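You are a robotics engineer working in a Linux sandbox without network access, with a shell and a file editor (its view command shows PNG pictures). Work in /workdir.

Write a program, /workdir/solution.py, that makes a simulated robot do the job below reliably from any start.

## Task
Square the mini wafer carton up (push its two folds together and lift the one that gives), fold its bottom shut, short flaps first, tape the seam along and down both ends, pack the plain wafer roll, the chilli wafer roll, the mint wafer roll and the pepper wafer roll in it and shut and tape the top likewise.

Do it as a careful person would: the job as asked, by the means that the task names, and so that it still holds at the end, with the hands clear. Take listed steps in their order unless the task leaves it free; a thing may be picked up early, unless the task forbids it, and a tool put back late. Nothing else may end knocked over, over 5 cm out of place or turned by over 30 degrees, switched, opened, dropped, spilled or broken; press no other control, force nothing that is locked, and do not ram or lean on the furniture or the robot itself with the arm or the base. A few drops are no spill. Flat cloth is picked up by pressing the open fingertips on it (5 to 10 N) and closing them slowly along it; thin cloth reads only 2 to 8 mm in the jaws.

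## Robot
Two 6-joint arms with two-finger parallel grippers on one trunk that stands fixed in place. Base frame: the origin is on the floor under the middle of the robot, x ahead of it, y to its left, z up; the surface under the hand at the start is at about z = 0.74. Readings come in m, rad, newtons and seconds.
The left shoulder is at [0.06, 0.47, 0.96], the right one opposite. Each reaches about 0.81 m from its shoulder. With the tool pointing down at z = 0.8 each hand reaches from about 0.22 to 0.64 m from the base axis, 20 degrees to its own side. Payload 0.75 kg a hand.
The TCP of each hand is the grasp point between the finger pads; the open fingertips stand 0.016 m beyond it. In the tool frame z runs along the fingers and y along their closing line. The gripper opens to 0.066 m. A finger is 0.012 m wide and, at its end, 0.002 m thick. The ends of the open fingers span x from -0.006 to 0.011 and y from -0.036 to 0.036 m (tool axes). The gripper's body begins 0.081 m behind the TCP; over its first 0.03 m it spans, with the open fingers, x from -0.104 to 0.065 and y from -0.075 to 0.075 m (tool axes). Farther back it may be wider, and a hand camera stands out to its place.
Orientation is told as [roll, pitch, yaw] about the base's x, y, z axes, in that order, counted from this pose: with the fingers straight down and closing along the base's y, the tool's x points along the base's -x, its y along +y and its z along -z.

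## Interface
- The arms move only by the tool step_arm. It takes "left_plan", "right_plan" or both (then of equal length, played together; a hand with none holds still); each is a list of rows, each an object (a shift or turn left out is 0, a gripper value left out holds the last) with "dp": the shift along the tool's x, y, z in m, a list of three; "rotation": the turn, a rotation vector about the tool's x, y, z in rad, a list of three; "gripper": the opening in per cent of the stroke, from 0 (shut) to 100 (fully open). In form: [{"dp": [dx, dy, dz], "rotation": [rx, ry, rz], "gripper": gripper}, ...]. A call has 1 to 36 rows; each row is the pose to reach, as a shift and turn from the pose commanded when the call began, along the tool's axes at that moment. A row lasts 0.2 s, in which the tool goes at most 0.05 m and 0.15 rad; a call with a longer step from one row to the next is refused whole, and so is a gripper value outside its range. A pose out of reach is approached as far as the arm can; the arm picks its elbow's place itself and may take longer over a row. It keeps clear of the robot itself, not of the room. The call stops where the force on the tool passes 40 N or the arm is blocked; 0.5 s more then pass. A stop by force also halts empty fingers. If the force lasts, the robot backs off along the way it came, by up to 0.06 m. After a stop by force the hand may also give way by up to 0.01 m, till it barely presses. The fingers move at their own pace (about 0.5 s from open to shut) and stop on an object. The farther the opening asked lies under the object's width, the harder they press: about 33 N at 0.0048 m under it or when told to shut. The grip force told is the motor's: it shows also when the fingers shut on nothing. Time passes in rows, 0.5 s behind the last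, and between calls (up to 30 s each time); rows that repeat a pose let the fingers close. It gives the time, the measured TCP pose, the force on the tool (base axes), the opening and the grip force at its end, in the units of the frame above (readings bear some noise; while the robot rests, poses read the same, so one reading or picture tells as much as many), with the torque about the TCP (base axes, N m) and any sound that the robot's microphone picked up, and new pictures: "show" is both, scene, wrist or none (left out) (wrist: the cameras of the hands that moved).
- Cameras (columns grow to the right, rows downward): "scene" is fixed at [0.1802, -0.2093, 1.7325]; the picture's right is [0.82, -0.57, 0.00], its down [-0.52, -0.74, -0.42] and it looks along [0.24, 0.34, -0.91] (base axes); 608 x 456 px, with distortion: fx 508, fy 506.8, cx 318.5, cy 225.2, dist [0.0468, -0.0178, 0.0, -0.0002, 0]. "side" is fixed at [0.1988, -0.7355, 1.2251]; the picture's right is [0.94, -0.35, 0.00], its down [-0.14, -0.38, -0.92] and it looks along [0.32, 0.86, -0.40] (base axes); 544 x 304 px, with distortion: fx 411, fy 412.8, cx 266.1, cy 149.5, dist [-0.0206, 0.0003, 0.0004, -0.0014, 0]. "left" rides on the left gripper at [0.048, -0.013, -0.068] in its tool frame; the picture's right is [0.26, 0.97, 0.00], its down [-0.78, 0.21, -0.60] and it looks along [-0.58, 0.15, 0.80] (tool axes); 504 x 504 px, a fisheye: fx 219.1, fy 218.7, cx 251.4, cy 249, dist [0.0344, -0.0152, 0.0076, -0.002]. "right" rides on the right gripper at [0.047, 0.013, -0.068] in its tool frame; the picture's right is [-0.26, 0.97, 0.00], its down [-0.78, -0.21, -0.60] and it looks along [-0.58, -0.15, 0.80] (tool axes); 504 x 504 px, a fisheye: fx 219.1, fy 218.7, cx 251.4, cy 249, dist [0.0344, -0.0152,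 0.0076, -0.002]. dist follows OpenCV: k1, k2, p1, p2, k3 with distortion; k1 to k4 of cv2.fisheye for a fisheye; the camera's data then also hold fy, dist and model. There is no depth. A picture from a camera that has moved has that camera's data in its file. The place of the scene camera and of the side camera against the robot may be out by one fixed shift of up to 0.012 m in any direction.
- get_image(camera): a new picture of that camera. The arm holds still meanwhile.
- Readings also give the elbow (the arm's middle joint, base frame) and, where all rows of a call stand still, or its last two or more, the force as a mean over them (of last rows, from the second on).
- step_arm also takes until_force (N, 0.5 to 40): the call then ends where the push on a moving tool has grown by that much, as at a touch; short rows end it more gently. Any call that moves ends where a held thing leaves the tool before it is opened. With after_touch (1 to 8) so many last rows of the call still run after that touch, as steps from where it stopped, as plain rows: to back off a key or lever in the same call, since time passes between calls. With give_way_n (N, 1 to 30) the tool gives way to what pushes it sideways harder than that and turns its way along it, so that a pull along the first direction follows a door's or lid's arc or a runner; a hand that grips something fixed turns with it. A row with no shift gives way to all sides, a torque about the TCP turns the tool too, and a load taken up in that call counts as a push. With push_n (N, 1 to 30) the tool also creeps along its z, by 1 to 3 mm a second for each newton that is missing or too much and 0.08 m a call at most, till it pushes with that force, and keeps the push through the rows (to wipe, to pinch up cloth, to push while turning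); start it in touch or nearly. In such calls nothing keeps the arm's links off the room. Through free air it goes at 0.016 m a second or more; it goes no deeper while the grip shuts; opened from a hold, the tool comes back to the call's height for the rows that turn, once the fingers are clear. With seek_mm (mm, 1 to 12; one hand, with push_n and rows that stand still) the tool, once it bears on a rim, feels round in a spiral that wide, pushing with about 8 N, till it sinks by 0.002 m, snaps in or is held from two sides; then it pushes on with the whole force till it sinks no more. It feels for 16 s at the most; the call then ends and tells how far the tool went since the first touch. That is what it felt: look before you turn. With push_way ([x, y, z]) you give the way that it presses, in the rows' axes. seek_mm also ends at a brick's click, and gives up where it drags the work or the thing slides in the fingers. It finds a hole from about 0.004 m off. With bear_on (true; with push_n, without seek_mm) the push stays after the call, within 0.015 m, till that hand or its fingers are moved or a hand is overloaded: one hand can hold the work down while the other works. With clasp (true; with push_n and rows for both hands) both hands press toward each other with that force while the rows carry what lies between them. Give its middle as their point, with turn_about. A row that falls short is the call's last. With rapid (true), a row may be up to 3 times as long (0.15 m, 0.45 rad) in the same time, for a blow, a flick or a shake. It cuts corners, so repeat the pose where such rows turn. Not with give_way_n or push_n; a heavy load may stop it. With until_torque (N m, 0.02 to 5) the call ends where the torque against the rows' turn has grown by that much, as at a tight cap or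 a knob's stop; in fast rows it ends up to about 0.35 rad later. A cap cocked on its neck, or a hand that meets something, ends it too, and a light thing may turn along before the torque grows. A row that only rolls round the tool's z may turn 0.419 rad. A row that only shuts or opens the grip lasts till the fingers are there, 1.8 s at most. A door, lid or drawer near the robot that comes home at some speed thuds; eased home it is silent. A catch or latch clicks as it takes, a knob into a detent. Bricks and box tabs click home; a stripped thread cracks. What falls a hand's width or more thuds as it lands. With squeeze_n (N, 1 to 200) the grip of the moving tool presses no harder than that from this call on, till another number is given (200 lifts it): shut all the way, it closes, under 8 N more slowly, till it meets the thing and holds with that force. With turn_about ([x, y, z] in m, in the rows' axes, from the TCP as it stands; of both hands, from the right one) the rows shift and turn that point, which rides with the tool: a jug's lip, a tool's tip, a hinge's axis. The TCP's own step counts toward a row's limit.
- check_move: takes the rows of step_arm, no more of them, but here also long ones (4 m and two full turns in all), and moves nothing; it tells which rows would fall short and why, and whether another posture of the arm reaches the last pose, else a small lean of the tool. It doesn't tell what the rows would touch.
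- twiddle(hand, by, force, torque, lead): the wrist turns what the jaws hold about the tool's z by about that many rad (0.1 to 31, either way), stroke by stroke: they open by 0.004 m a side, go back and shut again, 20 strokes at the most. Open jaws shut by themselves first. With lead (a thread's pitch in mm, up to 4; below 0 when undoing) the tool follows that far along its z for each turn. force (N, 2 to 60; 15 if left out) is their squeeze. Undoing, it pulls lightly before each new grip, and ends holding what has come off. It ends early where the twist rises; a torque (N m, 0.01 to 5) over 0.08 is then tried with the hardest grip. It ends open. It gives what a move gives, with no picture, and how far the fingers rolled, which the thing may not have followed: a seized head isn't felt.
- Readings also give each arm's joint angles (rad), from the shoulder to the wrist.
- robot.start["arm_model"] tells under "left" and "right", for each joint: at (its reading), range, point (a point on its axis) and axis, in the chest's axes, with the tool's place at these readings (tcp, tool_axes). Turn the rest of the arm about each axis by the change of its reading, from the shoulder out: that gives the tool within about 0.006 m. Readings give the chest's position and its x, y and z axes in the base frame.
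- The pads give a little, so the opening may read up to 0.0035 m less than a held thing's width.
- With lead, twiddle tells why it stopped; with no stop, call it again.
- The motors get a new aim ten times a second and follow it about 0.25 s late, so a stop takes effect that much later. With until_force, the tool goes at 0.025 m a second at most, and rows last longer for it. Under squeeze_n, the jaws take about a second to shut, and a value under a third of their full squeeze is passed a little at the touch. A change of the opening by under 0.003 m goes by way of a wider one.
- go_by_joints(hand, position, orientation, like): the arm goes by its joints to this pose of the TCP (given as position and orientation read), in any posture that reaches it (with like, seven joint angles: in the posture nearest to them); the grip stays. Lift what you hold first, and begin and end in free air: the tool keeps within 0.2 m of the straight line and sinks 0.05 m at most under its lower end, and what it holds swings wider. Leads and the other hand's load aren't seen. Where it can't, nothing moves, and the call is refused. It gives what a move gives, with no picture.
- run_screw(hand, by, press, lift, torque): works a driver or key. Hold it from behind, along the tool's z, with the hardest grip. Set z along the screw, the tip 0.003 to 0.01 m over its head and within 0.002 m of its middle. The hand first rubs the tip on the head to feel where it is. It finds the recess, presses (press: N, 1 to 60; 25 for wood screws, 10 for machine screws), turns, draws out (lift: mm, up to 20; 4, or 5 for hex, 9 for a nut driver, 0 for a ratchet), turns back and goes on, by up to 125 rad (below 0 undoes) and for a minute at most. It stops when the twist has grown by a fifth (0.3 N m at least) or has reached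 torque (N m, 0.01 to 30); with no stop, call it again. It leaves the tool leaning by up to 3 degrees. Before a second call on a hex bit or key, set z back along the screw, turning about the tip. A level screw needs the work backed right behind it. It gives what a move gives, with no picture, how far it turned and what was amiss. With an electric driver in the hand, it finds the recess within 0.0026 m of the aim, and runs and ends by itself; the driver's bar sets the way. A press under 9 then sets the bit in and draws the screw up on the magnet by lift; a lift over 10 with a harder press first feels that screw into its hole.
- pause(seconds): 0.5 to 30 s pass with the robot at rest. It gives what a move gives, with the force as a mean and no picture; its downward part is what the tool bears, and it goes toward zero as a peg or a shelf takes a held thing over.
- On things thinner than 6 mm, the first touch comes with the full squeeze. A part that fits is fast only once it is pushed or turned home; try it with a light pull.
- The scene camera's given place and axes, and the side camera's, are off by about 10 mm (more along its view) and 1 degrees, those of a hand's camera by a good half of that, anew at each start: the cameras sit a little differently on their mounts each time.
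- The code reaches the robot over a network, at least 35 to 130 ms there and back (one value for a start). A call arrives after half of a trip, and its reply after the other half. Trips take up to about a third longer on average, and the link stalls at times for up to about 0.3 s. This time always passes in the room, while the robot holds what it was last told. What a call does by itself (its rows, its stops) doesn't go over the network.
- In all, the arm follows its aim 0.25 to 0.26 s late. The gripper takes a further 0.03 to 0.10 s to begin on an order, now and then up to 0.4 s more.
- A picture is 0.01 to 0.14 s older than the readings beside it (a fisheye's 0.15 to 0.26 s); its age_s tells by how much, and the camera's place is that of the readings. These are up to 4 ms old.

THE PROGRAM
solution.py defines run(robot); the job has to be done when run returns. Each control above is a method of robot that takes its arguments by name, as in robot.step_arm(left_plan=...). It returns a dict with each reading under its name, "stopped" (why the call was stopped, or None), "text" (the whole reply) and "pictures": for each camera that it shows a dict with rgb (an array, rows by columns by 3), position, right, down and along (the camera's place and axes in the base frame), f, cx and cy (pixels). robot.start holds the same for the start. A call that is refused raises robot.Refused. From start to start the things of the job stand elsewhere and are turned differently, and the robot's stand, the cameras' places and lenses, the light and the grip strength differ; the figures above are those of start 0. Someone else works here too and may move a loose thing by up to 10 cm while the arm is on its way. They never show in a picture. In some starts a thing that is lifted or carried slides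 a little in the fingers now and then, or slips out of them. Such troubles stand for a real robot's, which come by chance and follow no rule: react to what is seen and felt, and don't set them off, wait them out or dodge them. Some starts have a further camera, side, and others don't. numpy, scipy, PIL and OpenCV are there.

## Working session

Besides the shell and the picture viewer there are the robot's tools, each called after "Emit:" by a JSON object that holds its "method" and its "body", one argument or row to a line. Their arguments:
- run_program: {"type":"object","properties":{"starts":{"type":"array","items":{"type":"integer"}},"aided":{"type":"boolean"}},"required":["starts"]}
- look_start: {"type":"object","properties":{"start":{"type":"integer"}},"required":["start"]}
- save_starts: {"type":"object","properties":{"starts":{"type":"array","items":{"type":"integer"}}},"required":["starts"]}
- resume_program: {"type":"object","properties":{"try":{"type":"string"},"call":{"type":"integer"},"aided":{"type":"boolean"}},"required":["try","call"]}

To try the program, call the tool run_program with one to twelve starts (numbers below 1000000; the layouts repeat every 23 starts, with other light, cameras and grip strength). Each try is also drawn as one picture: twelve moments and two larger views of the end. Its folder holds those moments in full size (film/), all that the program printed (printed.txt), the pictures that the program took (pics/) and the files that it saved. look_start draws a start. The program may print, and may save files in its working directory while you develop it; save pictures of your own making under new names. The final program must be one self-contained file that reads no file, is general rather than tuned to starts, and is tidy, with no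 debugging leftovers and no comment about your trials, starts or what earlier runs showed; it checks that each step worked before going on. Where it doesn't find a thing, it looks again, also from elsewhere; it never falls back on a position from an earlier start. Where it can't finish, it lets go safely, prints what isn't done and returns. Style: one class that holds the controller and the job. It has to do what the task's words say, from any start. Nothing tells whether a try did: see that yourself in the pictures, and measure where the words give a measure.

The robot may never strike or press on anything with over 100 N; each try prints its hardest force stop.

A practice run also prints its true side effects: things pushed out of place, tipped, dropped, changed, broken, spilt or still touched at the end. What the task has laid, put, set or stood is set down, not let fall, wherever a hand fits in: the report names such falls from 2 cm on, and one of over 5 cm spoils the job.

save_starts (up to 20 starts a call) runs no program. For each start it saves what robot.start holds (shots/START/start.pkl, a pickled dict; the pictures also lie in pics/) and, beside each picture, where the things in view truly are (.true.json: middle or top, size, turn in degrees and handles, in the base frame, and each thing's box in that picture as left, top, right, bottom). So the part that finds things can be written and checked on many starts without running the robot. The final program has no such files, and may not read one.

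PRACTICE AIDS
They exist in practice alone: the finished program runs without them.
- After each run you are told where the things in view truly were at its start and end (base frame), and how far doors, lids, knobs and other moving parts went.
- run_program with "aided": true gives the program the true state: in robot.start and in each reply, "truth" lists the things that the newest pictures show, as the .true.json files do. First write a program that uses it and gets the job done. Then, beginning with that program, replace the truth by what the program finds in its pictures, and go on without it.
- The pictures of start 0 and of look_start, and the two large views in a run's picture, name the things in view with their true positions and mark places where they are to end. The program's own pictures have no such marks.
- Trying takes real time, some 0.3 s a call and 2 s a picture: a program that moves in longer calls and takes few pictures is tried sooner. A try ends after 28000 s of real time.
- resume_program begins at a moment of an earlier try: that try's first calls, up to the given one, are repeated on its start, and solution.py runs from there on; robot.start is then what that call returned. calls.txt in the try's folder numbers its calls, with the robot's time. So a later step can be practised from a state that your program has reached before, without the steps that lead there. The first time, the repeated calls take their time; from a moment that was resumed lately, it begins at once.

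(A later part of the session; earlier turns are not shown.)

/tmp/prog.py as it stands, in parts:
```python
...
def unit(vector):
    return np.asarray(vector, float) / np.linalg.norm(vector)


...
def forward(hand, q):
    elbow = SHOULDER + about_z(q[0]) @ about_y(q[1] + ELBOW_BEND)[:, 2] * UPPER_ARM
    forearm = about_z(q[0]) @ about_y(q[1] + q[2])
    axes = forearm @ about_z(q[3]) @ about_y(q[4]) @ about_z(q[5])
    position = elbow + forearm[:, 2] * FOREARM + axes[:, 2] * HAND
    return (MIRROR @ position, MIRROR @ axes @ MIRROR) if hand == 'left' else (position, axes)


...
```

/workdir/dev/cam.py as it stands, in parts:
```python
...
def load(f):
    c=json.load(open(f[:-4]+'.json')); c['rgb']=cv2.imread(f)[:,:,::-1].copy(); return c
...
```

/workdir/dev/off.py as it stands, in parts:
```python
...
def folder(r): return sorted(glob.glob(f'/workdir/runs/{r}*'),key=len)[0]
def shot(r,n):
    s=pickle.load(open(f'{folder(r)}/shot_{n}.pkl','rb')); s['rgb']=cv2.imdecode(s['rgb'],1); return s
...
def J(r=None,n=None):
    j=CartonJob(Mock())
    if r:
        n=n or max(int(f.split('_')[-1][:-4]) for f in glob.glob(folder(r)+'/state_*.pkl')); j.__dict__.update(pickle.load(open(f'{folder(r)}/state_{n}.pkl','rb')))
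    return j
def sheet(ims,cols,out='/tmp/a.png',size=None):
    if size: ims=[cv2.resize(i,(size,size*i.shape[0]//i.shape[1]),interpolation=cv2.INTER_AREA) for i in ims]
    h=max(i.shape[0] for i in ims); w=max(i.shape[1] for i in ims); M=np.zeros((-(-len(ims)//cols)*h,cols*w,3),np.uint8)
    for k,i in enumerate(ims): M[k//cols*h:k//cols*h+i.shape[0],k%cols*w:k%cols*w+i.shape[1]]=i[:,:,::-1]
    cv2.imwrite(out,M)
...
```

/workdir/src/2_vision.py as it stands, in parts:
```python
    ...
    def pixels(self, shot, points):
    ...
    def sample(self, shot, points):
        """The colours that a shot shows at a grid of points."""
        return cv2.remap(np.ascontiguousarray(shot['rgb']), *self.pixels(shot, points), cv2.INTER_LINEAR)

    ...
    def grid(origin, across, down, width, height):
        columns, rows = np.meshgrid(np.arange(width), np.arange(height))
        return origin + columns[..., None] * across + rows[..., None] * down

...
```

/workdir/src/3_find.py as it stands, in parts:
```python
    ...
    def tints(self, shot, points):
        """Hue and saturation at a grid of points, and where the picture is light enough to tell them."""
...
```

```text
truly, parts that move: mini wafer carton front bottom flap turns from 90 (shut) to 0 (open) degrees: 0 at the start, 0 to 90.3 on the way, 90.1 at the end; mini wafer carton left bottom flap turns from 90 (shut) to 0 (open) degrees: 0 at the start, 0 to 107.5 on the way, 89.8 at the end; mini wafer carton back bottom flap turns from 90 (shut) to 0 (open) degrees: 0 at the start, 0 to 90.3 on the way, 90.1 at the end; mini wafer carton left wall turns from 90 (shut) to 0 (open) degrees: 2 at the start, 2 to 135 on the way, 89.9 at the end; mini wafer carton back wall turns from 90 (shut) to 0 (open) degrees: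 178 at the start, 45 to 178 on the way, 90.1 at the end; mini wafer carton right bottom flap turns from 90 (shut) to 0 (open) degrees: -0 at the start, -0 to 106.2 on the way, 89.8 at the end; mini wafer carton front top flap turns from 90 (shut) to 0 (open) degrees: 0 at the start, -1.9 to 3.2 on the way, -0.1 at the end; mini wafer carton left top flap turns from 90 (shut) to 0 (open) degrees: 0 at the start, 0 to 0 on the way, 0 at the end
Trouble while trying to pack the plain roll: the plain roll is not well between the fingers.
Trouble while trying to pack the plain roll: the plain roll is not well between the fingers.
Trouble while trying to pack the plain roll: the plain roll is not well between the fingers.
Trouble while trying to pack the plain roll: the plain roll is not well between the fingers.
Trouble while trying to pack the plain roll: the hand does not get down round the plain roll.
Trouble while trying to pack the plain roll: the plain roll is not well between the fingers.
Not done: pack the plain roll, pack the chilli roll, pack the mint roll, pack the pepper roll, fold the short top flaps, fold the long top flaps, tape the top.

start 116: the program ran to its end; ended at 870 s after 406 calls; force stops 0; side effects: none; picture: runs/114_start116/film.png
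truly, at the start (base frame, m): mini wafer carton middle [0.432, 0.033, 0.742], turned -88.0 degrees; plain wafer roll middle [0.285, 0.288, 0.765], turned -98.0 degrees; mini wafer carton inside top [0.398, 0.031, 0.816], turned -88.0 degrees; chilli wafer roll middle [0.394, 0.282, 0.765], turned -91.0 degrees; mint wafer roll middle [0.472, 0.322, 0.765], turned -102.0 degrees; pepper wafer roll middle [0.559, 0.294, 0.765], turned -103.0 degrees; mini wafer carton front bottom flap middle [0.355, 0.03, 0.742], turned to 0.0 degrees (shut 90.0, open 0.0); mini wafer carton left bottom flap middle [0.357, 0.077, 0.748], turned to 0.0 degrees (shut 90.0, open 0.0); mini wafer carton back bottom flap middle [0.36, -0.115, 0.751], turned to 0.0 degrees (shut 90.0, open 0.0); mini wafer carton left wall middle [0.431, 0.08, 0.748], turned to 2.0 degrees (shut 90.0, open 0.0); mini wafer carton back wall middle [0.438, -0.112, 0.751], turned to 178.0 degrees (shut 90.0, open 0.0); mini wafer carton front top flap middle [0.51, 0.035, 0.742], turned to 0.0 degrees (shut 90.0, open 0.0); mini wafer carton left top flap middle [0.504, 0.083, 0.748], turned to 0.0 degrees (shut 90.0, open 0.0); mini wafer carton back top flap middle [0.515, -0.109, 0.751], turned to 0.0 degrees (shut 90.0, open 0.0); red tape gun middle [0.434, -0.326, 0.769], turned 10.0 degrees; carton leaflet middle [0.752, 0.079, 0.873], turned -94.0 degrees
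truly, at the end (base frame, m): mini wafer carton middle [0.456, -0.035, 0.782], turned -88.0 degrees; plain wafer roll middle [0.378, 0.056, 0.772], turned -177.0 degrees; mini wafer carton inside top [0.382, -0.037, 0.748], turned -88.0 degrees; chilli wafer roll middle [0.395, -0.124, 0.772], turned -177.0 degrees; mint wafer roll middle [0.38, -0.073, 0.769], turned -177.0 degrees; pepper wafer roll middle [0.382, -0.011, 0.769], turned -176.0 degrees; red tape gun middle [0.438, -0.328, 0.769], turned 9.0 degrees; mini wafer carton right wall middle [0.385, -0.16, 0.782], turned to 89.0 degrees (shut 90.0, open 0.0); mini wafer carton right top flap middle [0.384, -0.123, 0.819], turned to 89.9 degrees (shut 90.0, open 0.0); mini wafer carton left wall middle [0.378, 0.083, 0.782], turned to 89.0 degrees (shut 90.0, open 0.0); mini wafer carton back top flap middle [0.345, -0.041, 0.823], turned to 90.0 degrees (shut 90.0, open 0.0); mini wafer carton left top flap middle [0.38, 0.047, 0.819], turned to 89.9 degrees (shut 90.0, open 0.0)
truly, parts that move: mini wafer carton front bottom flap turns from 90 (shut) to 0 (open) degrees: 0 at the start, 0 to 90.3 on the way, 90 at the end; mini wafer carton left bottom flap turns from 90 (shut) to 0 (open) degrees: 0 at the start, 0 to 106.9 on the way, 89.7 at the end; mini wafer carton back bottom flap turns from 90 (shut) to 0 (open) degrees: 0 at the start, 0 to 90.3 on the way, 90 at the end; mini wafer carton left wall turns from 90 (shut) to 0 (open) degrees: 2 at the start, 2 to 135 on the way, 89 at the end; mini wafer carton back wall turns from 90 (shut) to 0 (open) degrees: 178 at the start, 45 to 178 on the way, 91 at the end; mini wafer carton front top flap turns from 90 (shut) to 0 (open) degrees: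 0 at the start, -1 to 90.3 on the way, 90.3 at the end; mini wafer carton left top flap turns from 90 (shut) to 0 (open) degrees: 0 at the start, 0 to 106.8 on the way, 89.9 at the end; mini wafer carton back top flap turns from 90 (shut) to 0 (open) degrees: 0 at the start, -3.6 to 90.3 on the way, 90 at the end
The carton is packed and taped.

start 118: the program ran to its end; ended at 881 s after 407 calls; force stops 0; side effects: none; picture: runs/114_start118/film.png
truly, at the start (base frame, m): mini wafer carton middle [0.481, 0.055, 0.742], turned -95.0 degrees; plain wafer roll middle [0.289, 0.295, 0.765], turned -76.0 degrees; mini wafer carton inside top [0.447, 0.059, 0.816], turned -95.0 degrees; chilli wafer roll middle [0.374, 0.261, 0.765], turned -87.0 degrees; mint wafer roll middle [0.463, 0.295, 0.765], turned -96.0 degrees; pepper wafer roll middle [0.549, 0.288, 0.765], turned -95.0 degrees; mini wafer carton front bottom flap middle [0.404, 0.062, 0.742], turned to 0.0 degrees (shut 90.0, open 0.0); mini wafer carton back bottom flap middle [0.391, -0.082, 0.751], turned to 0.0 degrees (shut 90.0, open 0.0); mini wafer carton left bottom flap middle [0.412, 0.109, 0.748], turned to 0.0 degrees (shut 90.0, open 0.0); mini wafer carton right bottom flap middle [0.391, -0.13, 0.744], turned to -0.0 degrees (shut 90.0, open 0.0); mini wafer carton back wall middle [0.468, -0.089, 0.751], turned to 178.0 degrees (shut 90.0, open 0.0); mini wafer carton left wall middle [0.485, 0.103, 0.748], turned to 2.0 degrees (shut 90.0, open 0.0); mini wafer carton front top flap middle [0.558, 0.049, 0.742], turned to 0.0 degrees (shut 90.0, open 0.0); mini wafer carton left top flap middle [0.559, 0.096, 0.748], turned to 0.0 degrees (shut 90.0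, open 0.0); mini wafer carton back top flap middle [0.545, -0.096, 0.751], turned to 0.0 degrees (shut 90.0, open 0.0)
truly, at the end (base frame, m): mini wafer carton middle [0.45, -0.033, 0.782], turned -89.0 degrees; plain wafer roll middle [0.373, 0.056, 0.772], turned -176.0 degrees; mini wafer carton inside top [0.376, -0.034, 0.748], turned -89.0 degrees; chilli wafer roll middle [0.382, -0.13, 0.772], turned -178.0 degrees; mint wafer roll middle [0.377, -0.001, 0.769], turned -178.0 degrees; pepper wafer roll middle [0.379, -0.063, 0.769], turned -178.0 degrees; red tape gun middle [0.449, -0.387, 0.769], turned -2.0 degrees; mini wafer carton right wall middle [0.378, -0.158, 0.782], turned to 88.6 degrees (shut 90.0, open 0.0); mini wafer carton right top flap middle [0.377, -0.121, 0.819], turned to 89.9 degrees (shut 90.0, open 0.0); mini wafer carton right bottom flap middle [0.377, -0.121, 0.745], turned to 89.7 degrees (shut 90.0, open 0.0); mini wafer carton left wall middle [0.373, 0.086, 0.782], turned to 88.6 degrees (shut 90.0, open 0.0); mini wafer carton left top flap middle [0.375, 0.049, 0.819], turned to 89.9 degrees (shut 90.0, open 0.0); mini wafer carton back top flap middle [0.338, -0.038, 0.823], turned to 90.0 degrees (shut 90.0, open 0.0)
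truly, parts that move: mini wafer carton front bottom flap turns from 90 (shut) to 0 (open) degrees: 0 at the start, -0.7 to 90.3 on the way, 90 at the end; mini wafer carton back bottom flap turns from 90 (shut) to 0 (open) degrees: 0 at the start, -1 to 90.3 on the way, 90 at the end; mini wafer carton left bottom flap turns from 90 (shut) to 0 (open) degrees: 0 at the start, 0 to 107.1 on the way, 89.7 at the end; mini wafer carton right bottom flap turns from 90 (shut) to 0 (open) degrees: -0 at the start, -0 to 105.7 on the way, 89.7 at the end; mini wafer carton back wall turns from 90 (shut) to 0 (open) degrees: 178 at the start, 45.7 to 178 on the way, 91.4 at the end; mini wafer carton left wall turns from 90 (shut) to 0 (open) degrees: 2 at the start, 2 to 134.3 on the way, 88.6 at the end; mini wafer carton front top flap turns from 90 (shut) to 0 (open) degrees: 0 at the start, -1.9 to 90.3 on the way, 90.3 at the end; mini wafer carton left top flap turns from 90 (shut) to 0 (open) degrees: 0 at the start, 0 to 107.1 on the way, 89.9 at the end
The carton is packed and taped.

start 119: the program ran to its end; ended at 949 s after 457 calls; force stops 0; side effects: none; picture: runs/114_start119/film.png
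truly, at the start (base frame, m): mini wafer carton middle [0.409, 0.062, 0.742], turned -86.0 degrees; plain wafer roll middle [0.289, 0.249, 0.765], turned -86.0 degrees; mini wafer carton inside top [0.374, 0.06, 0.816], turned -86.0 degrees; chilli wafer roll middle [0.374, 0.285, 0.765], turned -81.0 degrees; mint wafer roll middle [0.456, 0.307, 0.765], turned -95.0 degrees; pepper wafer roll middle [0.575, 0.256, 0.765], turned -118.0 degrees; mini wafer carton front bottom flap middle [0.331, 0.057, 0.742], turned to 0.0 degrees (shut 90.0, open 0.0); mini wafer carton left bottom flap middle [0.332, 0.105, 0.748], turned to 0.0 degrees (shut 90.0, open 0.0); mini wafer carton back bottom flap middle [0.341, -0.088, 0.751], turned to 0.0 degrees (shut 90.0, open 0.0); mini wafer carton left wall middle [0.406, 0.109, 0.748], turned to 2.0 degrees (shut 90.0, open 0.0); mini wafer carton back wall middle [0.418, -0.083, 0.751], turned to 178.0 degrees (shut 90.0, open 0.0); mini wafer carton front top flap middle [0.486, 0.067, 0.742], turned to 0.0 degrees (shut 90.0, open 0.0); mini wafer carton left top flap middle [0.479, 0.114, 0.748], turned to 0.0 degrees (shut 90.0, open 0.0); mini wafer carton back top flap middle [0.496, -0.078, 0.751], turned to 0.0 degrees (shut 90.0, open 0.0)
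truly, at the end (base frame, m): mini wafer carton middle [0.455, -0.036, 0.782], turned -88.0 degrees; plain wafer roll middle [0.378, 0.056, 0.772], turned -178.0 degrees; mini wafer carton inside top [0.381, -0.039, 0.748], turned -88.0 degrees; chilli wafer roll middle [0.381, -0.131, 0.772], turned 179.0 degrees; mint wafer roll middle [0.382, -0.073, 0.769], turned 180.0 degrees; pepper wafer roll middle [0.384, -0.008, 0.769], turned -177.0 degrees; red tape gun middle [0.45, -0.389, 0.769], turned -1.0 degrees; mini wafer carton right wall middle [0.385, -0.161, 0.782], turned to 89.9 degrees (shut 90.0, open 0.0); mini wafer carton right top flap middle [0.384, -0.124, 0.819], turned to 89.9 degrees (shut 90.0, open 0.0); mini wafer carton left wall middle [0.377, 0.083, 0.782], turned to 89.9 degrees (shut 90.0, open 0.0); mini wafer carton back top flap middle [0.344, -0.04, 0.823], turned to 90.0 degrees (shut 90.0, open 0.0); mini wafer carton left top flap middle [0.378, 0.046, 0.819], turned to 89.9 degrees (shut 90.0, open 0.0)
truly, parts that move: mini wafer carton front bottom flap turns from 90 (shut) to 0 (open) degrees: 0 at the start, 0 to 90.3 on the way, 90 at the end; mini wafer carton left bottom flap turns from 90 (shut) to 0 (open) degrees: 0 at the start, 0 to 106.9 on the way, 89.7 at the end; mini wafer carton back bottom flap turns from 90 (shut) to 0 (open) degrees: 0 at the start, 0 to 90.3 on the way, 90 at the end; mini wafer carton left wall turns from 90 (shut) to 0 (open) degrees: 2 at the start, 2 to 135 on the way, 89.9 at the end; mini wafer carton back wall turns from 90 (shut) to 0 (open) degrees: 178 at the start, 45 to 178 on the way, 90.1 at the end; mini wafer carton front top flap turns from 90 (shut) to 0 (open) degrees: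 0 at the start, -1.2 to 90.3 on the way, 90.3 at the end; mini wafer carton left top flap turns from 90 (shut) to 0 (open) degrees: 0 at the start, 0 to 106.7 on the way, 89.9 at the end; mini wafer carton back top flap turns from 90 (shut) to 0 (open) degrees: 0 at the start, -1.6 to 90.3 on the way, 90 at the end
Trouble while trying to square the carton up: the fold does not give.
The carton is packed and taped.

start 120: the program ran to its end; ended at 882 s after 409 calls; force stops 0; side effects: none; picture: runs/114_start120/film.png
truly, at the start (base frame, m): mini wafer carton middle [0.28, 0.056, 0.742], turned -79.0 degrees; plain wafer roll middle [0.25, 0.296, 0.765], turned -82.0 degrees; mini wafer carton inside top [0.246, 0.049, 0.816], turned -79.0 degrees; chilli wafer roll middle [0.336, 0.269, 0.765], turned -85.0 degrees; mint wafer roll middle [0.425, 0.275, 0.765], turned -80.0 degrees; pepper wafer roll middle [0.524, 0.305, 0.765], turned -82.0 degrees; mini wafer carton back wall middle [0.308, -0.087, 0.751], turned to 178.0 degrees (shut 90.0, open 0.0); mini wafer carton left wall middle [0.27, 0.102, 0.748], turned to 2.0 degrees (shut 90.0, open 0.0); mini wafer carton front top flap middle [0.356, 0.071, 0.742], turned to 0.0 degrees (shut 90.0, open 0.0); mini wafer carton front bottom flap middle [0.204, 0.04, 0.742], turned to 0.0 degrees (shut 90.0, open 0.0); mini wafer carton back top flap middle [0.385, -0.071, 0.751], turned to 0.0 degrees (shut 90.0, open 0.0); mini wafer carton back bottom flap middle [0.232, -0.102, 0.751], turned to 0.0 degrees (shut 90.0, open 0.0); mini wafer carton left top flap middle [0.343, 0.117, 0.748], turned to 0.0 degrees (shut 90.0, open 0.0); mini wafer carton left bottom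 flap middle [0.198, 0.088, 0.748], turned to 0.0 degrees (shut 90.0, open 0.0); mini wafer carton right wall middle [0.318, -0.133, 0.744], turned to 2.0 degrees (shut 90.0, open 0.0); mini wafer carton right top flap middle [0.39, -0.119, 0.744], turned to -0.0 degrees (shut 90.0, open 0.0)
truly, at the end (base frame, m): mini wafer carton middle [0.45, -0.03, 0.782], turned -88.0 degrees; plain wafer roll middle [0.373, 0.061, 0.772], turned -177.0 degrees; mini wafer carton inside top [0.376, -0.032, 0.748], turned -88.0 degrees; chilli wafer roll middle [0.382, -0.122, 0.772], turned -179.0 degrees; mint wafer roll middle [0.382, -0.069, 0.769], turned -177.0 degrees; pepper wafer roll middle [0.379, -0.009, 0.769], turned -178.0 degrees; red tape gun middle [0.398, -0.38, 0.769], turned 4.0 degrees; mini wafer carton right wall middle [0.379, -0.155, 0.782], turned to 89.1 degrees (shut 90.0, open 0.0); mini wafer carton right top flap middle [0.378, -0.118, 0.819], turned to 89.9 degrees (shut 90.0, open 0.0); mini wafer carton right bottom flap middle [0.378, -0.118, 0.745], turned to 89.7 degrees (shut 90.0, open 0.0); mini wafer carton left wall middle [0.372, 0.088, 0.782], turned to 89.1 degrees (shut 90.0, open 0.0); mini wafer carton back top flap middle [0.338, -0.036, 0.823], turned to 90.0 degrees (shut 90.0, open 0.0); mini wafer carton left top flap middle [0.374, 0.052, 0.819], turned to 89.9 degrees (shut 90.0, open 0.0)
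truly, parts that move: mini wafer carton back wall turns from 90 (shut) to 0 (open) degrees: 178 at the start, 45 to 178 on the way, 90.9 at the end; mini wafer carton left wall turns from 90 (shut) to 0 (open) degrees: 2 at the start, 2 to 135 on the way, 89.1 at the end; mini wafer carton front top flap turns from 90 (shut) to 0 (open) degrees: 0 at the start, -0.9 to 90.3 on the way, 90.3 at the end; mini wafer carton front bottom flap turns from 90 (shut) to 0 (open) degrees: 0 at the start, 0 to 90.3 on the way, 90 at the end; mini wafer carton back top flap turns from 90 (shut) to 0 (open) degrees: 0 at the start, -2.1 to 90.3 on the way, 90 at the end; mini wafer carton back bottom flap turns from 90 (shut) to 0 (open) degrees: 0 at the start, 0 to 90.3 on the way, 90 at the end; mini wafer carton left top flap turns from 90 (shut) to 0 (open) degrees: 0 at the start, 0 to 107.1 on the way, 89.9 at the end; mini wafer carton left bottom flap turns from 90 (shut) to 0 (open) degrees: 0 at the start, 0 to 107.2 on the way, 89.7 at the end
The carton is packed and taped.

start 121: the program ran to its end; ended at 925 s after 426 calls; force stops 0; side effects: none; picture: runs/114_start121/film.png
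truly, at the start (base frame, m): mini wafer carton middle [0.478, 0.049, 0.742], turned -107.0 degrees; plain wafer roll middle [0.341, 0.245, 0.765], turned -95.0 degrees; mini wafer carton inside top [0.445, 0.059, 0.816], turned -107.0 degrees; chilli wafer roll middle [0.451, 0.276, 0.765], turned -87.0 degrees; mint wafer roll middle [0.522, 0.27, 0.765], turned -89.0 degrees; pepper wafer roll middle [0.626, 0.236, 0.765], turned -108.0 degrees; mini wafer carton back bottom flap middle [0.361, -0.066, 0.751], turned to 0.0 degrees (shut 90.0, open 0.0); mini wafer carton front bottom flap middle [0.404, 0.072, 0.742], turned to 0.0 degrees (shut 90.0, open 0.0); mini wafer carton back wall middle [0.435, -0.089, 0.751], turned to 178.0 degrees (shut 90.0, open 0.0); mini wafer carton left bottom flap middle [0.422, 0.116, 0.748], turned to 0.0 degrees (shut 90.0, open 0.0); mini wafer carton left wall middle [0.492, 0.095, 0.748], turned to 2.0 degrees (shut 90.0, open 0.0); mini wafer carton back top flap middle [0.509, -0.112, 0.751], turned to 0.0 degrees (shut 90.0, open 0.0); mini wafer carton front top flap middle [0.552, 0.026, 0.742], turned to 0.0 degrees (shut 90.0, open 0.0); mini wafer carton left top flap middle [0.563, 0.073, 0.748], turned to 0.0 degrees (shut 90.0, open 0.0)
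truly, at the end (base frame, m): mini wafer carton middle [0.456, -0.035, 0.782], turned -89.0 degrees; plain wafer roll middle [0.378, 0.052, 0.772], turned -175.0 degrees; mini wafer carton inside top [0.382, -0.036, 0.748], turned -89.0 degrees; chilli wafer roll middle [0.386, -0.132, 0.772], turned -178.0 degrees; mint wafer roll middle [0.384, -0.002, 0.769], turned -178.0 degrees; pepper wafer roll middle [0.383, -0.071, 0.769], turned -177.0 degrees; red tape gun middle [0.494, -0.391, 0.769], turned -1.0 degrees; mini wafer carton right wall middle [0.383, -0.159, 0.782], turned to 88.8 degrees (shut 90.0, open 0.0); mini wafer carton right top flap middle [0.382, -0.122, 0.819], turned to 89.9 degrees (shut 90.0, open 0.0); mini wafer carton left wall middle [0.38, 0.084, 0.782], turned to 88.8 degrees (shut 90.0, open 0.0); mini wafer carton left top flap middle [0.381, 0.047, 0.819], turned to 89.9 degrees (shut 90.0, open 0.0); mini wafer carton back top flap middle [0.344, -0.039, 0.823], turned to 90.0 degrees (shut 90.0, open 0.0)
truly, parts that move: mini wafer carton back bottom flap turns from 90 (shut) to 0 (open) degrees: 0 at the start, 0 to 90.3 on the way, 90 at the end; mini wafer carton front bottom flap turns from 90 (shut) to 0 (open) degrees: 0 at the start, 0 to 90.3 on the way, 90 at the end; mini wafer carton back wall turns from 90 (shut) to 0 (open) degrees: 178 at the start, 45 to 178 on the way, 91.2 at the end; mini wafer carton left bottom flap turns from 90 (shut) to 0 (open) degrees: 0 at the start, 0 to 107.1 on the way, 89.7 at the end; mini wafer carton left wall turns from 90 (shut) to 0 (open) degrees: 2 at the start, 2 to 135 on the way, 88.8 at the end; mini wafer carton back top flap turns from 90 (shut) to 0 (open) degrees: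 0 at the start, -1.7 to 90.3 on the way, 90 at the end; mini wafer carton front top flap turns from 90 (shut) to 0 (open) degrees: 0 at the start, -1.4 to 90.3 on the way, 90.3 at the end; mini wafer carton left top flap turns from 90 (shut) to 0 (open) degrees: 0 at the start, 0 to 107.2 on the way, 89.9 at the end
Trouble while trying to pack the plain roll: the plain roll is not well between the fingers.
The carton is packed and taped.

start 130: the program ran to its end; ended at 887 s after 407 calls; force stops 0; side effects: none; picture: runs/114_start130/film.png
truly, at the start (base frame, m): mini wafer carton middle [0.365, 0.032, 0.742], turned -90.0 degrees; plain wafer roll middle [0.25, 0.27, 0.765], turned -88.0 degrees; mini wafer carton inside top [0.33, 0.032, 0.816], turned -90.0 degrees; chilli wafer roll middle [0.336, 0.262, 0.765], turned -93.0 degrees; mint wafer roll middle [0.422, 0.27, 0.765], turned -89.0 degrees; pepper wafer roll middle [0.508, 0.262, 0.765], turned -92.0 degrees; mini wafer carton front bottom flap middle [0.287, 0.032, 0.742], turned to 0.0 degrees (shut 90.0, open 0.0); mini wafer carton left bottom flap middle [0.291, 0.08, 0.748], turned to 0.0 degrees (shut 90.0, open 0.0); mini wafer carton left wall middle [0.365, 0.08, 0.748], turned to 2.0 degrees (shut 90.0, open 0.0); mini wafer carton back bottom flap middle [0.287, -0.112, 0.751], turned to 0.0 degrees (shut 90.0, open 0.0); mini wafer carton back wall middle [0.365, -0.112, 0.751], turned to 178.0 degrees (shut 90.0, open 0.0); mini wafer carton front top flap middle [0.443, 0.032, 0.742], turned to 0.0 degrees (shut 90.0, open 0.0); mini wafer carton left top flap middle [0.439, 0.08, 0.748], turned to 0.0 degrees (shut 90.0, open 0.0); mini wafer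 carton right bottom flap middle [0.291, -0.16, 0.744], turned to -0.0 degrees (shut 90.0, open 0.0); mini wafer carton right wall middle [0.365, -0.16, 0.744], turned to 2.0 degrees (shut 90.0, open 0.0); mini wafer carton back top flap middle [0.443, -0.112, 0.751], turned to 0.0 degrees (shut 90.0, open 0.0)
truly, at the end (base frame, m): mini wafer carton middle [0.455, -0.038, 0.782], turned -89.0 degrees; plain wafer roll middle [0.381, 0.051, 0.772], turned -174.0 degrees; mini wafer carton inside top [0.381, -0.039, 0.748], turned -89.0 degrees; chilli wafer roll middle [0.384, -0.135, 0.772], turned -178.0 degrees; mint wafer roll middle [0.381, -0.005, 0.769], turned -178.0 degrees; pepper wafer roll middle [0.384, -0.069, 0.769], turned -177.0 degrees; red tape gun middle [0.391, -0.38, 0.769], turned 7.0 degrees; mini wafer carton right wall middle [0.383, -0.162, 0.782], turned to 88.5 degrees (shut 90.0, open 0.0); mini wafer carton right top flap middle [0.381, -0.125, 0.819], turned to 89.9 degrees (shut 90.0, open 0.0); mini wafer carton right bottom flap middle [0.381, -0.125, 0.745], turned to 89.7 degrees (shut 90.0, open 0.0); mini wafer carton left wall middle [0.379, 0.081, 0.782], turned to 88.5 degrees (shut 90.0, open 0.0); mini wafer carton back top flap middle [0.344, -0.043, 0.823], turned to 90.0 degrees (shut 90.0, open 0.0); mini wafer carton left top flap middle [0.381, 0.045, 0.819], turned to 89.9 degrees (shut 90.0, open 0.0)
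truly, parts that move: mini wafer carton front bottom flap turns from 90 (shut) to 0 (open) degrees: 0 at the start, 0 to 90.3 on the way, 90 at the end; mini wafer carton left bottom flap turns from 90 (shut) to 0 (open) degrees: 0 at the start, 0 to 106.8 on the way, 89.7 at the end; mini wafer carton left wall turns from 90 (shut) to 0 (open) degrees: 2 at the start, 2 to 135 on the way, 88.5 at the end; mini wafer carton back bottom flap turns from 90 (shut) to 0 (open) degrees: 0 at the start, 0 to 90.3 on the way, 90 at the end; mini wafer carton back wall turns from 90 (shut) to 0 (open) degrees: 178 at the start, 45 to 178 on the way, 91.5 at the end; mini wafer carton front top flap turns from 90 (shut) to 0 (open) degrees: 0 at the start, -1.2 to 90.3 on the way, 90.3 at the end; mini wafer carton left top flap turns from 90 (shut) to 0 (open) degrees: 0 at the start, 0 to 106.7 on the way, 89.9 at the end; mini wafer carton right bottom flap turns from 90 (shut) to 0 (open) degrees: -0 at the start, -0 to 106.3 on the way, 89.7 at the end
The carton is packed and taped.

start 138: the program ran to its end; ended at 1145 s after 567 calls; force stops 0; side effects: none; picture: runs/114_start138/film.png
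truly, at the start (base frame, m): mini wafer carton middle [0.469, 0.064, 0.742], turned -104.0 degrees; plain wafer roll middle [0.23, 0.271, 0.765], turned -89.0 degrees; mini wafer carton inside top [0.435, 0.072, 0.816], turned -104.0 degrees; chilli wafer roll middle [0.305, 0.28, 0.765], turned -93.0 degrees; mint wafer roll middle [0.423, 0.352, 0.765], turned -86.0 degrees; pepper wafer roll middle [0.518, 0.318, 0.765], turned -118.0 degrees; mini wafer carton back bottom flap middle [0.358, -0.058, 0.751], turned to 0.0 degrees (shut 90.0, open 0.0); mini wafer carton front bottom flap middle [0.393, 0.083, 0.742], turned to 0.0 degrees (shut 90.0, open 0.0); mini wafer carton right bottom flap middle [0.35, -0.105, 0.744], turned to -0.0 degrees (shut 90.0, open 0.0); mini wafer carton left bottom flap middle [0.409, 0.128, 0.748], turned to 0.0 degrees (shut 90.0, open 0.0); mini wafer carton back wall middle [0.433, -0.077, 0.751], turned to 178.0 degrees (shut 90.0, open 0.0); mini wafer carton left wall middle [0.48, 0.11, 0.748], turned to 2.0 degrees (shut 90.0, open 0.0); mini wafer carton back top flap middle [0.508, -0.096, 0.751], turned to 0.0 degrees (shut 90.0, open 0.0); mini wafer carton front top flap middle [0.544, 0.044, 0.742], turned to 0.0 degrees (shut 90.0, open 0.0); mini wafer carton left top flap middle [0.552, 0.092, 0.748], turned to 0.0 degrees (shut 90.0, open 0.0); red tape gun middle [0.384, -0.326, 0.769], turned 10.0 degrees
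truly, at the end (base frame, m): mini wafer carton middle [0.458, -0.036, 0.782], turned -89.0 degrees; plain wafer roll middle [0.385, 0.057, 0.772], turned 1.0 degrees; mini wafer carton inside top [0.383, -0.037, 0.748], turned -89.0 degrees; chilli wafer roll middle [0.378, -0.128, 0.772], turned -7.0 degrees; mint wafer roll middle [0.381, -0.002, 0.769], turned -179.0 degrees; pepper wafer roll middle [0.384, -0.062, 0.769], turned -178.0 degrees; red tape gun middle [0.396, -0.331, 0.769], turned 11.0 degrees; mini wafer carton right wall middle [0.386, -0.159, 0.782], turned to 89.8 degrees (shut 90.0, open 0.0); mini wafer carton right top flap middle [0.385, -0.123, 0.819], turned to 89.9 degrees (shut 90.0, open 0.0); mini wafer carton right bottom flap middle [0.385, -0.123, 0.745], turned to 89.7 degrees (shut 90.0, open 0.0); mini wafer carton left wall middle [0.381, 0.084, 0.782], turned to 89.8 degrees (shut 90.0, open 0.0); mini wafer carton left top flap middle [0.382, 0.047, 0.819], turned to 89.9 degrees (shut 90.0, open 0.0); mini wafer carton back top flap middle [0.346, -0.039, 0.823], turned to 89.9 degrees (shut 90.0, open 0.0)
truly, parts that move: mini wafer carton back bottom flap turns from 90 (shut) to 0 (open) degrees: 0 at the start, 0 to 90.3 on the way, 90 at the end; mini wafer carton front bottom flap turns from 90 (shut) to 0 (open) degrees: 0 at the start, 0 to 90.3 on the way, 90 at the end; mini wafer carton right bottom flap turns from 90 (shut) to 0 (open) degrees: -0 at the start, -0 to 106.2 on the way, 89.7 at the end; mini wafer carton left bottom flap turns from 90 (shut) to 0 (open) degrees: 0 at the start, 0 to 106.8 on the way, 89.7 at the end; mini wafer carton back wall turns from 90 (shut) to 0 (open) degrees: 178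 at the start, 45 to 178 on the way, 90.2 at the end; mini wafer carton left wall turns from 90 (shut) to 0 (open) degrees: 2 at the start, 2 to 135 on the way, 89.8 at the end; mini wafer carton back top flap turns from 90 (shut) to 0 (open) degrees: 0 at the start, -1.4 to 90.3 on the way, 89.9 at the end; mini wafer carton front top flap turns from 90 (shut) to 0 (open) degrees: 0 at the start, -0.6 to 90.3 on the way, 90.2 at the end
Trouble while trying to square the carton up: the fold does not give.
#268 take_roll |l 220,302,766 e=0,0,0 F=-1,-0,5 g=65/0  STOP stopped in row 12 (left hand): the force on the tool changed by as muc
Trouble while trying to pack the plain roll: the hand does not get down round the plain roll.
#310 take_roll |l 301,307,937 e=0,0,0 F=0,-0,2 g=29/0  STOP stopped in row 9 (left hand): the held thing left the tool; the comman
Trouble while trying to pack the chilli roll: stopped in row 9 (left hand): the held thing left the tool; the commanded pose is now the measured one.
Trouble while trying to pack the mint roll: the carton does not stay in its place.
The carton is packed and taped.
```

```bash
cd /workdir; for s in 140 94 121; do echo == $s; grep -E "sits|roll " runs/114_start$s/notes.txt | grep -v box | cut -c1-100; done; cat dev/off.py; echo; grep -h sits runs/11[24]_start*/notes.txt | awk '{print $3,$4}' | sort | uniq -c | awk '$3<0.95' 
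```

```text
== 140
#213 roll 0.286 0.249 98.842 -0.154 0.988 0
#216 sits plain 0.229 0.048
#231 roll 0.284 0.249 99.462 -0.164 0.986 9
#234 sits plain 0.000 0.049
#249 roll 0.285 0.248 99.866 0.171 -0.985 0
#252 sits plain 0.116 0.048
#267 roll 0.285 0.248 99.211 0.160 -0.987 9
#270 sits plain 0.201 0.049
#285 roll 0.284 0.249 100.176 -0.177 0.984 -9
#299 roll 0.284 0.249 99.866 0.171 -0.985 -9
#302 sits plain 0.000 0.049
== pack the plain roll #314 t=646
== 94
#215 roll 0.287 0.250 98.881 -0.154 0.988 0
#218 sits plain 1.000 0.048
#222 sits plain 1.000 0.048
== pack the plain roll #230 t=519
#235 roll 0.366 0.279 86.348 0.064 0.998 0
#238 sits chilli 1.000 0.049
#242 sits chilli 1.000 0.049
== pack the chilli roll #250 t=553
#255 roll 0.466 0.314 77.735 0.212 0.977 0
#258 sits mint 1.000 0.049
#262 sits mint 1.000 0.049
== pack the mint roll #270 t=587
#282 roll 0.562 0.322 75.964 0.243 0.970 -18
#285 sits pepper 0.000 0.002
#300 roll 0.566 0.407 73.856 0.278 0.961 -9
#303 roll 0.564 0.395 75.069 -0.258 -0.966 9
#306 roll 0.566 0.406 75.069 0.258 0.966 -9
#309 sits pepper 1.000 0.049
#313 sits pepper 1.000 0.049
== pack the pepper roll #321 t=682
== 121
#213 roll 0.339 0.245 84.920 0.089 0.996 0
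#216 sits plain 0.000 0.049
#231 roll 0.337 0.308 93.180 -0.055 0.998 9
#234 roll 0.337 0.305 93.270 -0.057 0.998 9
#237 sits plain 0.973 0.048
#241 sits plain 0.846 0.049
== pack the plain roll #249 t=548
#254 roll 0.449 0.277 93.576 -0.062 0.998 -9
#257 sits chilli 1.000 0.048
#261 sits chilli 1.000 0.048
== pack the chilli roll #269 t=583
#274 roll 0.520 0.272 90.000 0.000 1.000 -9
#277 sits mint 0.993 0.048
#281 sits mint 1.000 0.048
== pack the mint roll #289 t=618
#301 roll 0.624 0.237 71.565 0.316 0.949 -27
#304 sits pepper 1.000 0.049
#308 sits pepper 1.000 0.049
== pack the pepper roll #316 t=666
"""offline use of the program: J(run, call) gives the job with its saved state and a mock robot"""
import glob,pickle,os,numpy as np,cv2
src=''.join(open(f).read() for f in sorted(glob.glob('/workdir/src/*.py')))+open('/workdir/dev/harness.py').read()
open('/tmp/prog.py','w').write(src); exec(compile(src,'/tmp/prog.py','exec'))
def folder(r): return sorted(glob.glob(f'/workdir/runs/{r}*'),key=len)[0]
def shot(r,n):
    s=pickle.load(open(f'{folder(r)}/shot_{n}.pkl','rb')); s['rgb']=cv2.imdecode(s['rgb'],1); return s
def shotlist(r): return sorted(int(f.split('_')[-1][:-4]) for f in glob.glob(folder(r)+'/shot_*.pkl'))
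class Mock:
    class Refused(Exception): pass
    def __init__(s): s.start=pickle.load(open('/workdir/shots/15/start.pkl','rb')); s.rows=0
    def step_arm(s,**k): s.rows+=len(k.get('left_plan',k.get('right_plan',[]))); return s.start
    go_by_joints=pause=step_arm
    def get_image(s,camera): return s.start
def J(r=None,n=None):
    j=CartonJob(Mock())
    if r:
        n=n or max(int(f.split('_')[-1][:-4]) for f in glob.glob(folder(r)+'/state_*.pkl')); j.__dict__.update(pickle.load(open(f'{folder(r)}/state_{n}.pkl','rb')))
    return j
def sheet(ims,cols,out='/tmp/a.png',size=None):
    if size: ims=[cv2.resize(i,(size,size*i.shape[0]//i.shape[1]),interpolation=cv2.INTER_AREA) for i in ims]
    h=max(i.shape[0] for i in ims); w=max(i.shape[1] for i in ims); M=np.zeros((-(-len(ims)//cols)*h,cols*w,3),np.uint8)
    for k,i in enumerate(ims): M[k//cols*h:k//cols*h+i.shape[0],k%cols*w:k%cols*w+i.shape[1]]=i[:,:,::-1]
    cv2.imwrite(out,M)
def dry(r,n):
    j=J(r,n); j.check=j.note=lambda *a:0; j.mark=lambda *a:print('ok',a,j.robot.rows)
    j.find_tape=lambda *r:len(r)-1; j.outcomes=getattr(j,'outcomes',[]); j.taped=j.taped or set()
    def fb(hands=HANDS): j.box=(j.outcomes or [j.box])[0]; j.outcomes=[]; j.look([h for h in hands if not len(j.load[h])],j.box_frame(j.box)[0],0.34,35,0)
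    j.find_box=fb; j.snap=lambda h:0; j.approach_box=lambda f,hands=HANDS: j.travel({h:f(h) for h in hands}); j.pose=lambda h: j.aim[h]
    j.fit=lambda shots,parts,guess,*a:(guess,1.0); j.gap=lambda h:0.022 if h=='right' else 0.048; j.truth=lambda *a:{}; j.see_packed=lambda: j.packed.update({len(j.packed):[0.06,-0.06,0.026,-0.026][len(j.packed)]}); j.snap=lambda h:{'q':j.joints[h],'hand':h}
    j.search=lambda hand,name,finder,near,shots=(): (shots or j.look([hand],near,0.25,10), j.gun if 'gun' in name else j.rolls[name.split()[0]])[1]
    return j
def overlay(j,s,parts,scale=1.5,crop=None):
    im=cv2.resize(s['rgb'],None,fx=scale,fy=scale,interpolation=cv2.INTER_CUBIC); allp=[]
    for P,c in parts:
        E=[(a,b) for a in range(8) for b in range(a) if bin(a^b).count('1')==1] if len(P)==8 else [(i,(i+1)%len(P)) for i in range(len(P))]
        for a,b in E:
            u,v=j.pixels(s,P[a]+np.linspace(0,1,8)[:,None]*(P[b]-P[a])); q=(np.c_[u,v]+0.5)*scale-0.5; allp.append(q)
            cv2.polylines(im,[np.round(q*16).astype(np.int32)],False,(0,255,0),1,cv2.LINE_AA,4)
    q=np.vstack(allp); lo=np.clip(q.min(0)-25,0,None).astype(int); hi=(q.max(0)+25).astype(int)
    return im[lo[1]:hi[1],lo[0]:hi[0]]
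def classes(j,s,centre,radius,colours=('card',),n=400):
    place=j.camera(s)[0]; ax=frame(centre-place,np.cross(centre-place,Z)); f=n/2*np.linalg.norm(centre-place)/radius; st=ax[:,:2].T/f
    g=j.grid(place+ax[:,2]-st.sum(0)*n/2,*st,n,n); sh,k=j.shares(s,g,colours)
    c=np.zeros((n,n,3)); c[...,:len(colours)]=sh*255; c[k==0]=(0,0,160)
    return c.astype(np.uint8)


      1 chilli 0.000
      1 chilli 0.654
      1 chilli 0.658
      1 chilli 0.894
      1 chilli 0.904
      1 chilli 0.936
      1 mint 0.766
      1 pepper 0.000
      1 pepper 0.658
      3 plain 0.000
      1 plain 0.116
      1 plain 0.201
      1 plain 0.229
      1 plain 0.758
      1 plain 0.846
      1 plain 0.857
```

```bash
cd /workdir; cat > /tmp/e.py <<'EOF'
exec(open('/workdir/dev/off.py').read())
ims=[]
for r,n in (('114_start140',216),('114_start140',234),('114_start140',252),('114_start121',216),('114_start121',237),('114_start121',241),('114_start94',218),('114_start130',None)):
    if n is None:
        n=int([l for l in open(folder(r)+'/notes.txt') if 'sits plain' in l][0].split()[0][1:])
    j=J(r,n); s=shot(r,n)
    position,axes=forward('left',s['q']+j.offset['left'])
    front,rear=j.load['left'].reshape(4,2,3).mean(axis=0)
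    pts=position+j.grid(rear-Y*0.012,Y*0.002,unit(front-rear)*0.002,13,8)@axes.T
    hue,sat,lit=j.tints(s,pts)
    print(r,n,'white',j.white['left'],'hue',np.median(hue,axis=1).round(),'sat',np.median(sat,axis=1).round(2),'rgb',j.sample(s,pts)[-1,6])
    im=s['rgb'].copy(); u,v=j.pixels(s,pts)
    for a,b in zip(u[[0,0,-1,-1],[0,-1,0,-1]],v[[0,0,-1,-1],[0,-1,0,-1]]): cv2.circle(im,(int(a),int(b)),2,(255,0,255),-1)
    ims.append(im[100:480,60:440])
sheet(ims,4)
EOF
python /tmp/e.py
```

```text
114_start140 216 white [0.     0.0584] hue [-90. -90. -90. -90. -90. -90. -90.  25.] sat [0.06 0.06 0.06 0.06 0.06 0.06 0.06 0.39] rgb [64 39 18]
114_start140 234 white [0.     0.0584] hue [-90. -90. -90. -90. -90. -90. -90.  36.] sat [0.06 0.06 0.06 0.06 0.06 0.06 0.06 0.24] rgb [71 36 10]
114_start140 252 white [0.     0.0584] hue [-90. -90. -90. -90. -90. -90. -90.  49.] sat [0.06 0.06 0.06 0.06 0.06 0.06 0.06 0.52] rgb [88 53 18]
114_start121 216 white [0.0576 0.033 ] hue [-150. -150. -150. -150. -150. -127. -120. -119.] sat [0.07 0.07 0.07 0.07 0.07 0.03 0.03 0.03] rgb [154 148 147]
114_start121 237 white [0.0576 0.033 ] hue [-150. -150. -150. -150.   -3.   60.   62.   64.] sat [0.07 0.07 0.07 0.07 0.14 0.96 1.03 1.09] rgb [165  92  21]
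114_start121 241 white [0.0576 0.033 ] hue [-150. -150. -150. -150.   -3.   72.   71.   71.] sat [0.07 0.07 0.07 0.07 0.57 1.53 1.44 1.41] rgb [167  95  15]
114_start94 218 white [0.0381 0.0749] hue [62. 65. 62. 75. 75. 69. 69. 70.] sat [0.99 1.14 1.07 2.19 2.16 1.47 1.45 1.49] rgb [114  62   9]
114_start130 217 white [0.0077 0.0496] hue [-99. -99. -99.  -4.  77.  74.  62.  64.] sat [0.05 0.05 0.05 0.56 2.25 1.82 1.01 1.06] rgb [156  94  27]
```

View /tmp/a.png

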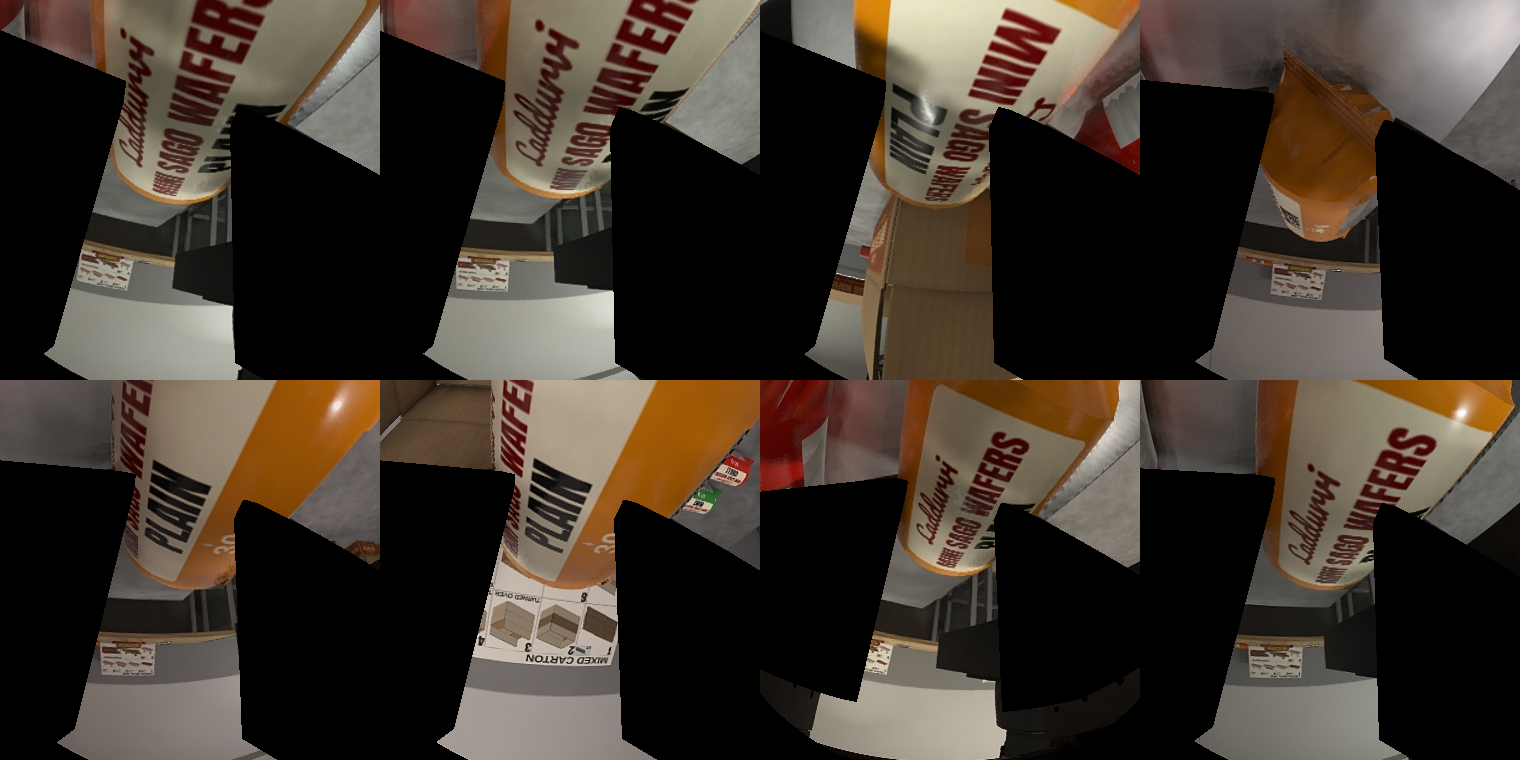

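```bash
cd /workdir; cat > /tmp/e.py <<'EOF'
exec(open('/workdir/dev/off.py').read())
import re
rows=[]
for f in sorted(glob.glob('/workdir/runs/1[01][0-9]_start*/notes.txt')):
    r=f.split('/')[-2]
    L=[l.split() for l in open(f) if ' sits ' in l]
    if L:
        s=shot(r,int(L[0][0][1:])); print(r,'f %.0f cx %.0f cy %.0f'%(s['f'],s['cx'],s['cy']),s['rgb'].shape[:2],' '.join(l[3][:4] for l in L))
ims=[]
for r,n in (('114_start140',216),('114_start140',234),('114_start140',252),('114_start121',216),('114_start121',237),('114_start94',218)):
    j=J(r,n); s=shot(r,n)
    position,axes=forward('left',s['q']+j.offset['left'])
    front,rear=j.load['left'].reshape(4,2,3).mean(axis=0)
    pts=position+j.grid(rear-Y*0.012,Y*0.012,unit(front-rear)*0.013,3,9)@axes.T
    im=s['rgb'].copy(); u,v=j.pixels(s,pts)
    for a,b in zip(u.ravel(),v.ravel()): cv2.circle(im,(int(a),int(b)),2,(0,0,255),-1)
    ims.append(im)
sheet(ims,3)
EOF
python /tmp/e.py
```

```text
109_start49 f 219 cx 251 cy 249 (504, 504) None None None None None None None None
109_start51 f 219 cx 251 cy 249 (504, 504) None None None None Fals Fals None None None None
109_start62 f 219 cx 251 cy 249 (504, 504) None None None None None [-0. None None None
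112_start115 f 219 cx 251 cy 249 (504, 504) 1.00 1.00 1.00 1.00 1.00 1.00 1.00 1.00 1.00 1.00
112_start29 f 219 cx 251 cy 249 (504, 504) 1.00 1.00 1.00 1.00 1.00 1.00 1.00 1.00
112_start62 f 219 cx 251 cy 249 (504, 504) 1.00 1.00 0.93 1.00 1.00 1.00 0.98 1.00
112_start70 f 219 cx 251 cy 249 (504, 504) 1.00 1.00 0.65 0.90 1.00 1.00 1.00 1.00 1.00
112_start71 f 219 cx 251 cy 249 (504, 504) 1.00 1.00 1.00 1.00 1.00 1.00 1.00 1.00 0.65
112_start72 f 219 cx 251 cy 249 (504, 504) 1.00 1.00 1.00 1.00 1.00 1.00 1.00 1.00
112_start74 f 219 cx 251 cy 249 (504, 504) 1.00 1.00 1.00 1.00 1.00 1.00 1.00 1.00
112_start76 f 219 cx 251 cy 249 (504, 504) 1.00 1.00 1.00 1.00 1.00 1.00 1.00 1.00
112_start80 f 219 cx 251 cy 249 (504, 504) 1.00 1.00 1.00 1.00 1.00 1.00 1.00 1.00
112_start84 f 219 cx 251 cy 249 (504, 504) 1.00 1.00 0.00 1.00 1.00 1.00 1.00 1.00 1.00
114_start116 f 219 cx 251 cy 249 (504, 504) 1.00 1.00 1.00 1.00 1.00 1.00 1.00 1.00
114_start117 f 219 cx 251 cy 249 (504, 504) 1.00 1.00 1.00 1.00 1.00 1.00 1.00 1.00
114_start118 f 219 cx 251 cy 249 (504, 504) 1.00 1.00 1.00 1.00 1.00 1.00 1.00 1.00
114_start119 f 219 cx 251 cy 249 (504, 504) 1.00 1.00 1.00 1.00 1.00 1.00 1.00 1.00
114_start120 f 219 cx 251 cy 249 (504, 504) 0.75 0.85 0.65 1.00 0.76 1.00 0.97 1.00
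114_start121 f 219 cx 251 cy 249 (504, 504) 0.00 0.97 0.84 1.00 1.00 0.99 1.00 1.00 1.00
114_start130 f 219 cx 251 cy 249 (504, 504) 1.00 1.00 0.89 1.00 1.00 1.00 0.96 1.00
114_start138 f 219 cx 251 cy 249 (504, 504) 1.00 1.00 1.00 1.00 1.00 1.00 1.00 1.00 1.00 1.00
114_start140 f 219 cx 251 cy 249 (504, 504) 0.22 0.00 0.11 0.20 0.00
114_start94 f 219 cx 251 cy 249 (504, 504) 1.00 1.00 1.00 1.00 1.00 1.00 0.00 1.00 1.00
```

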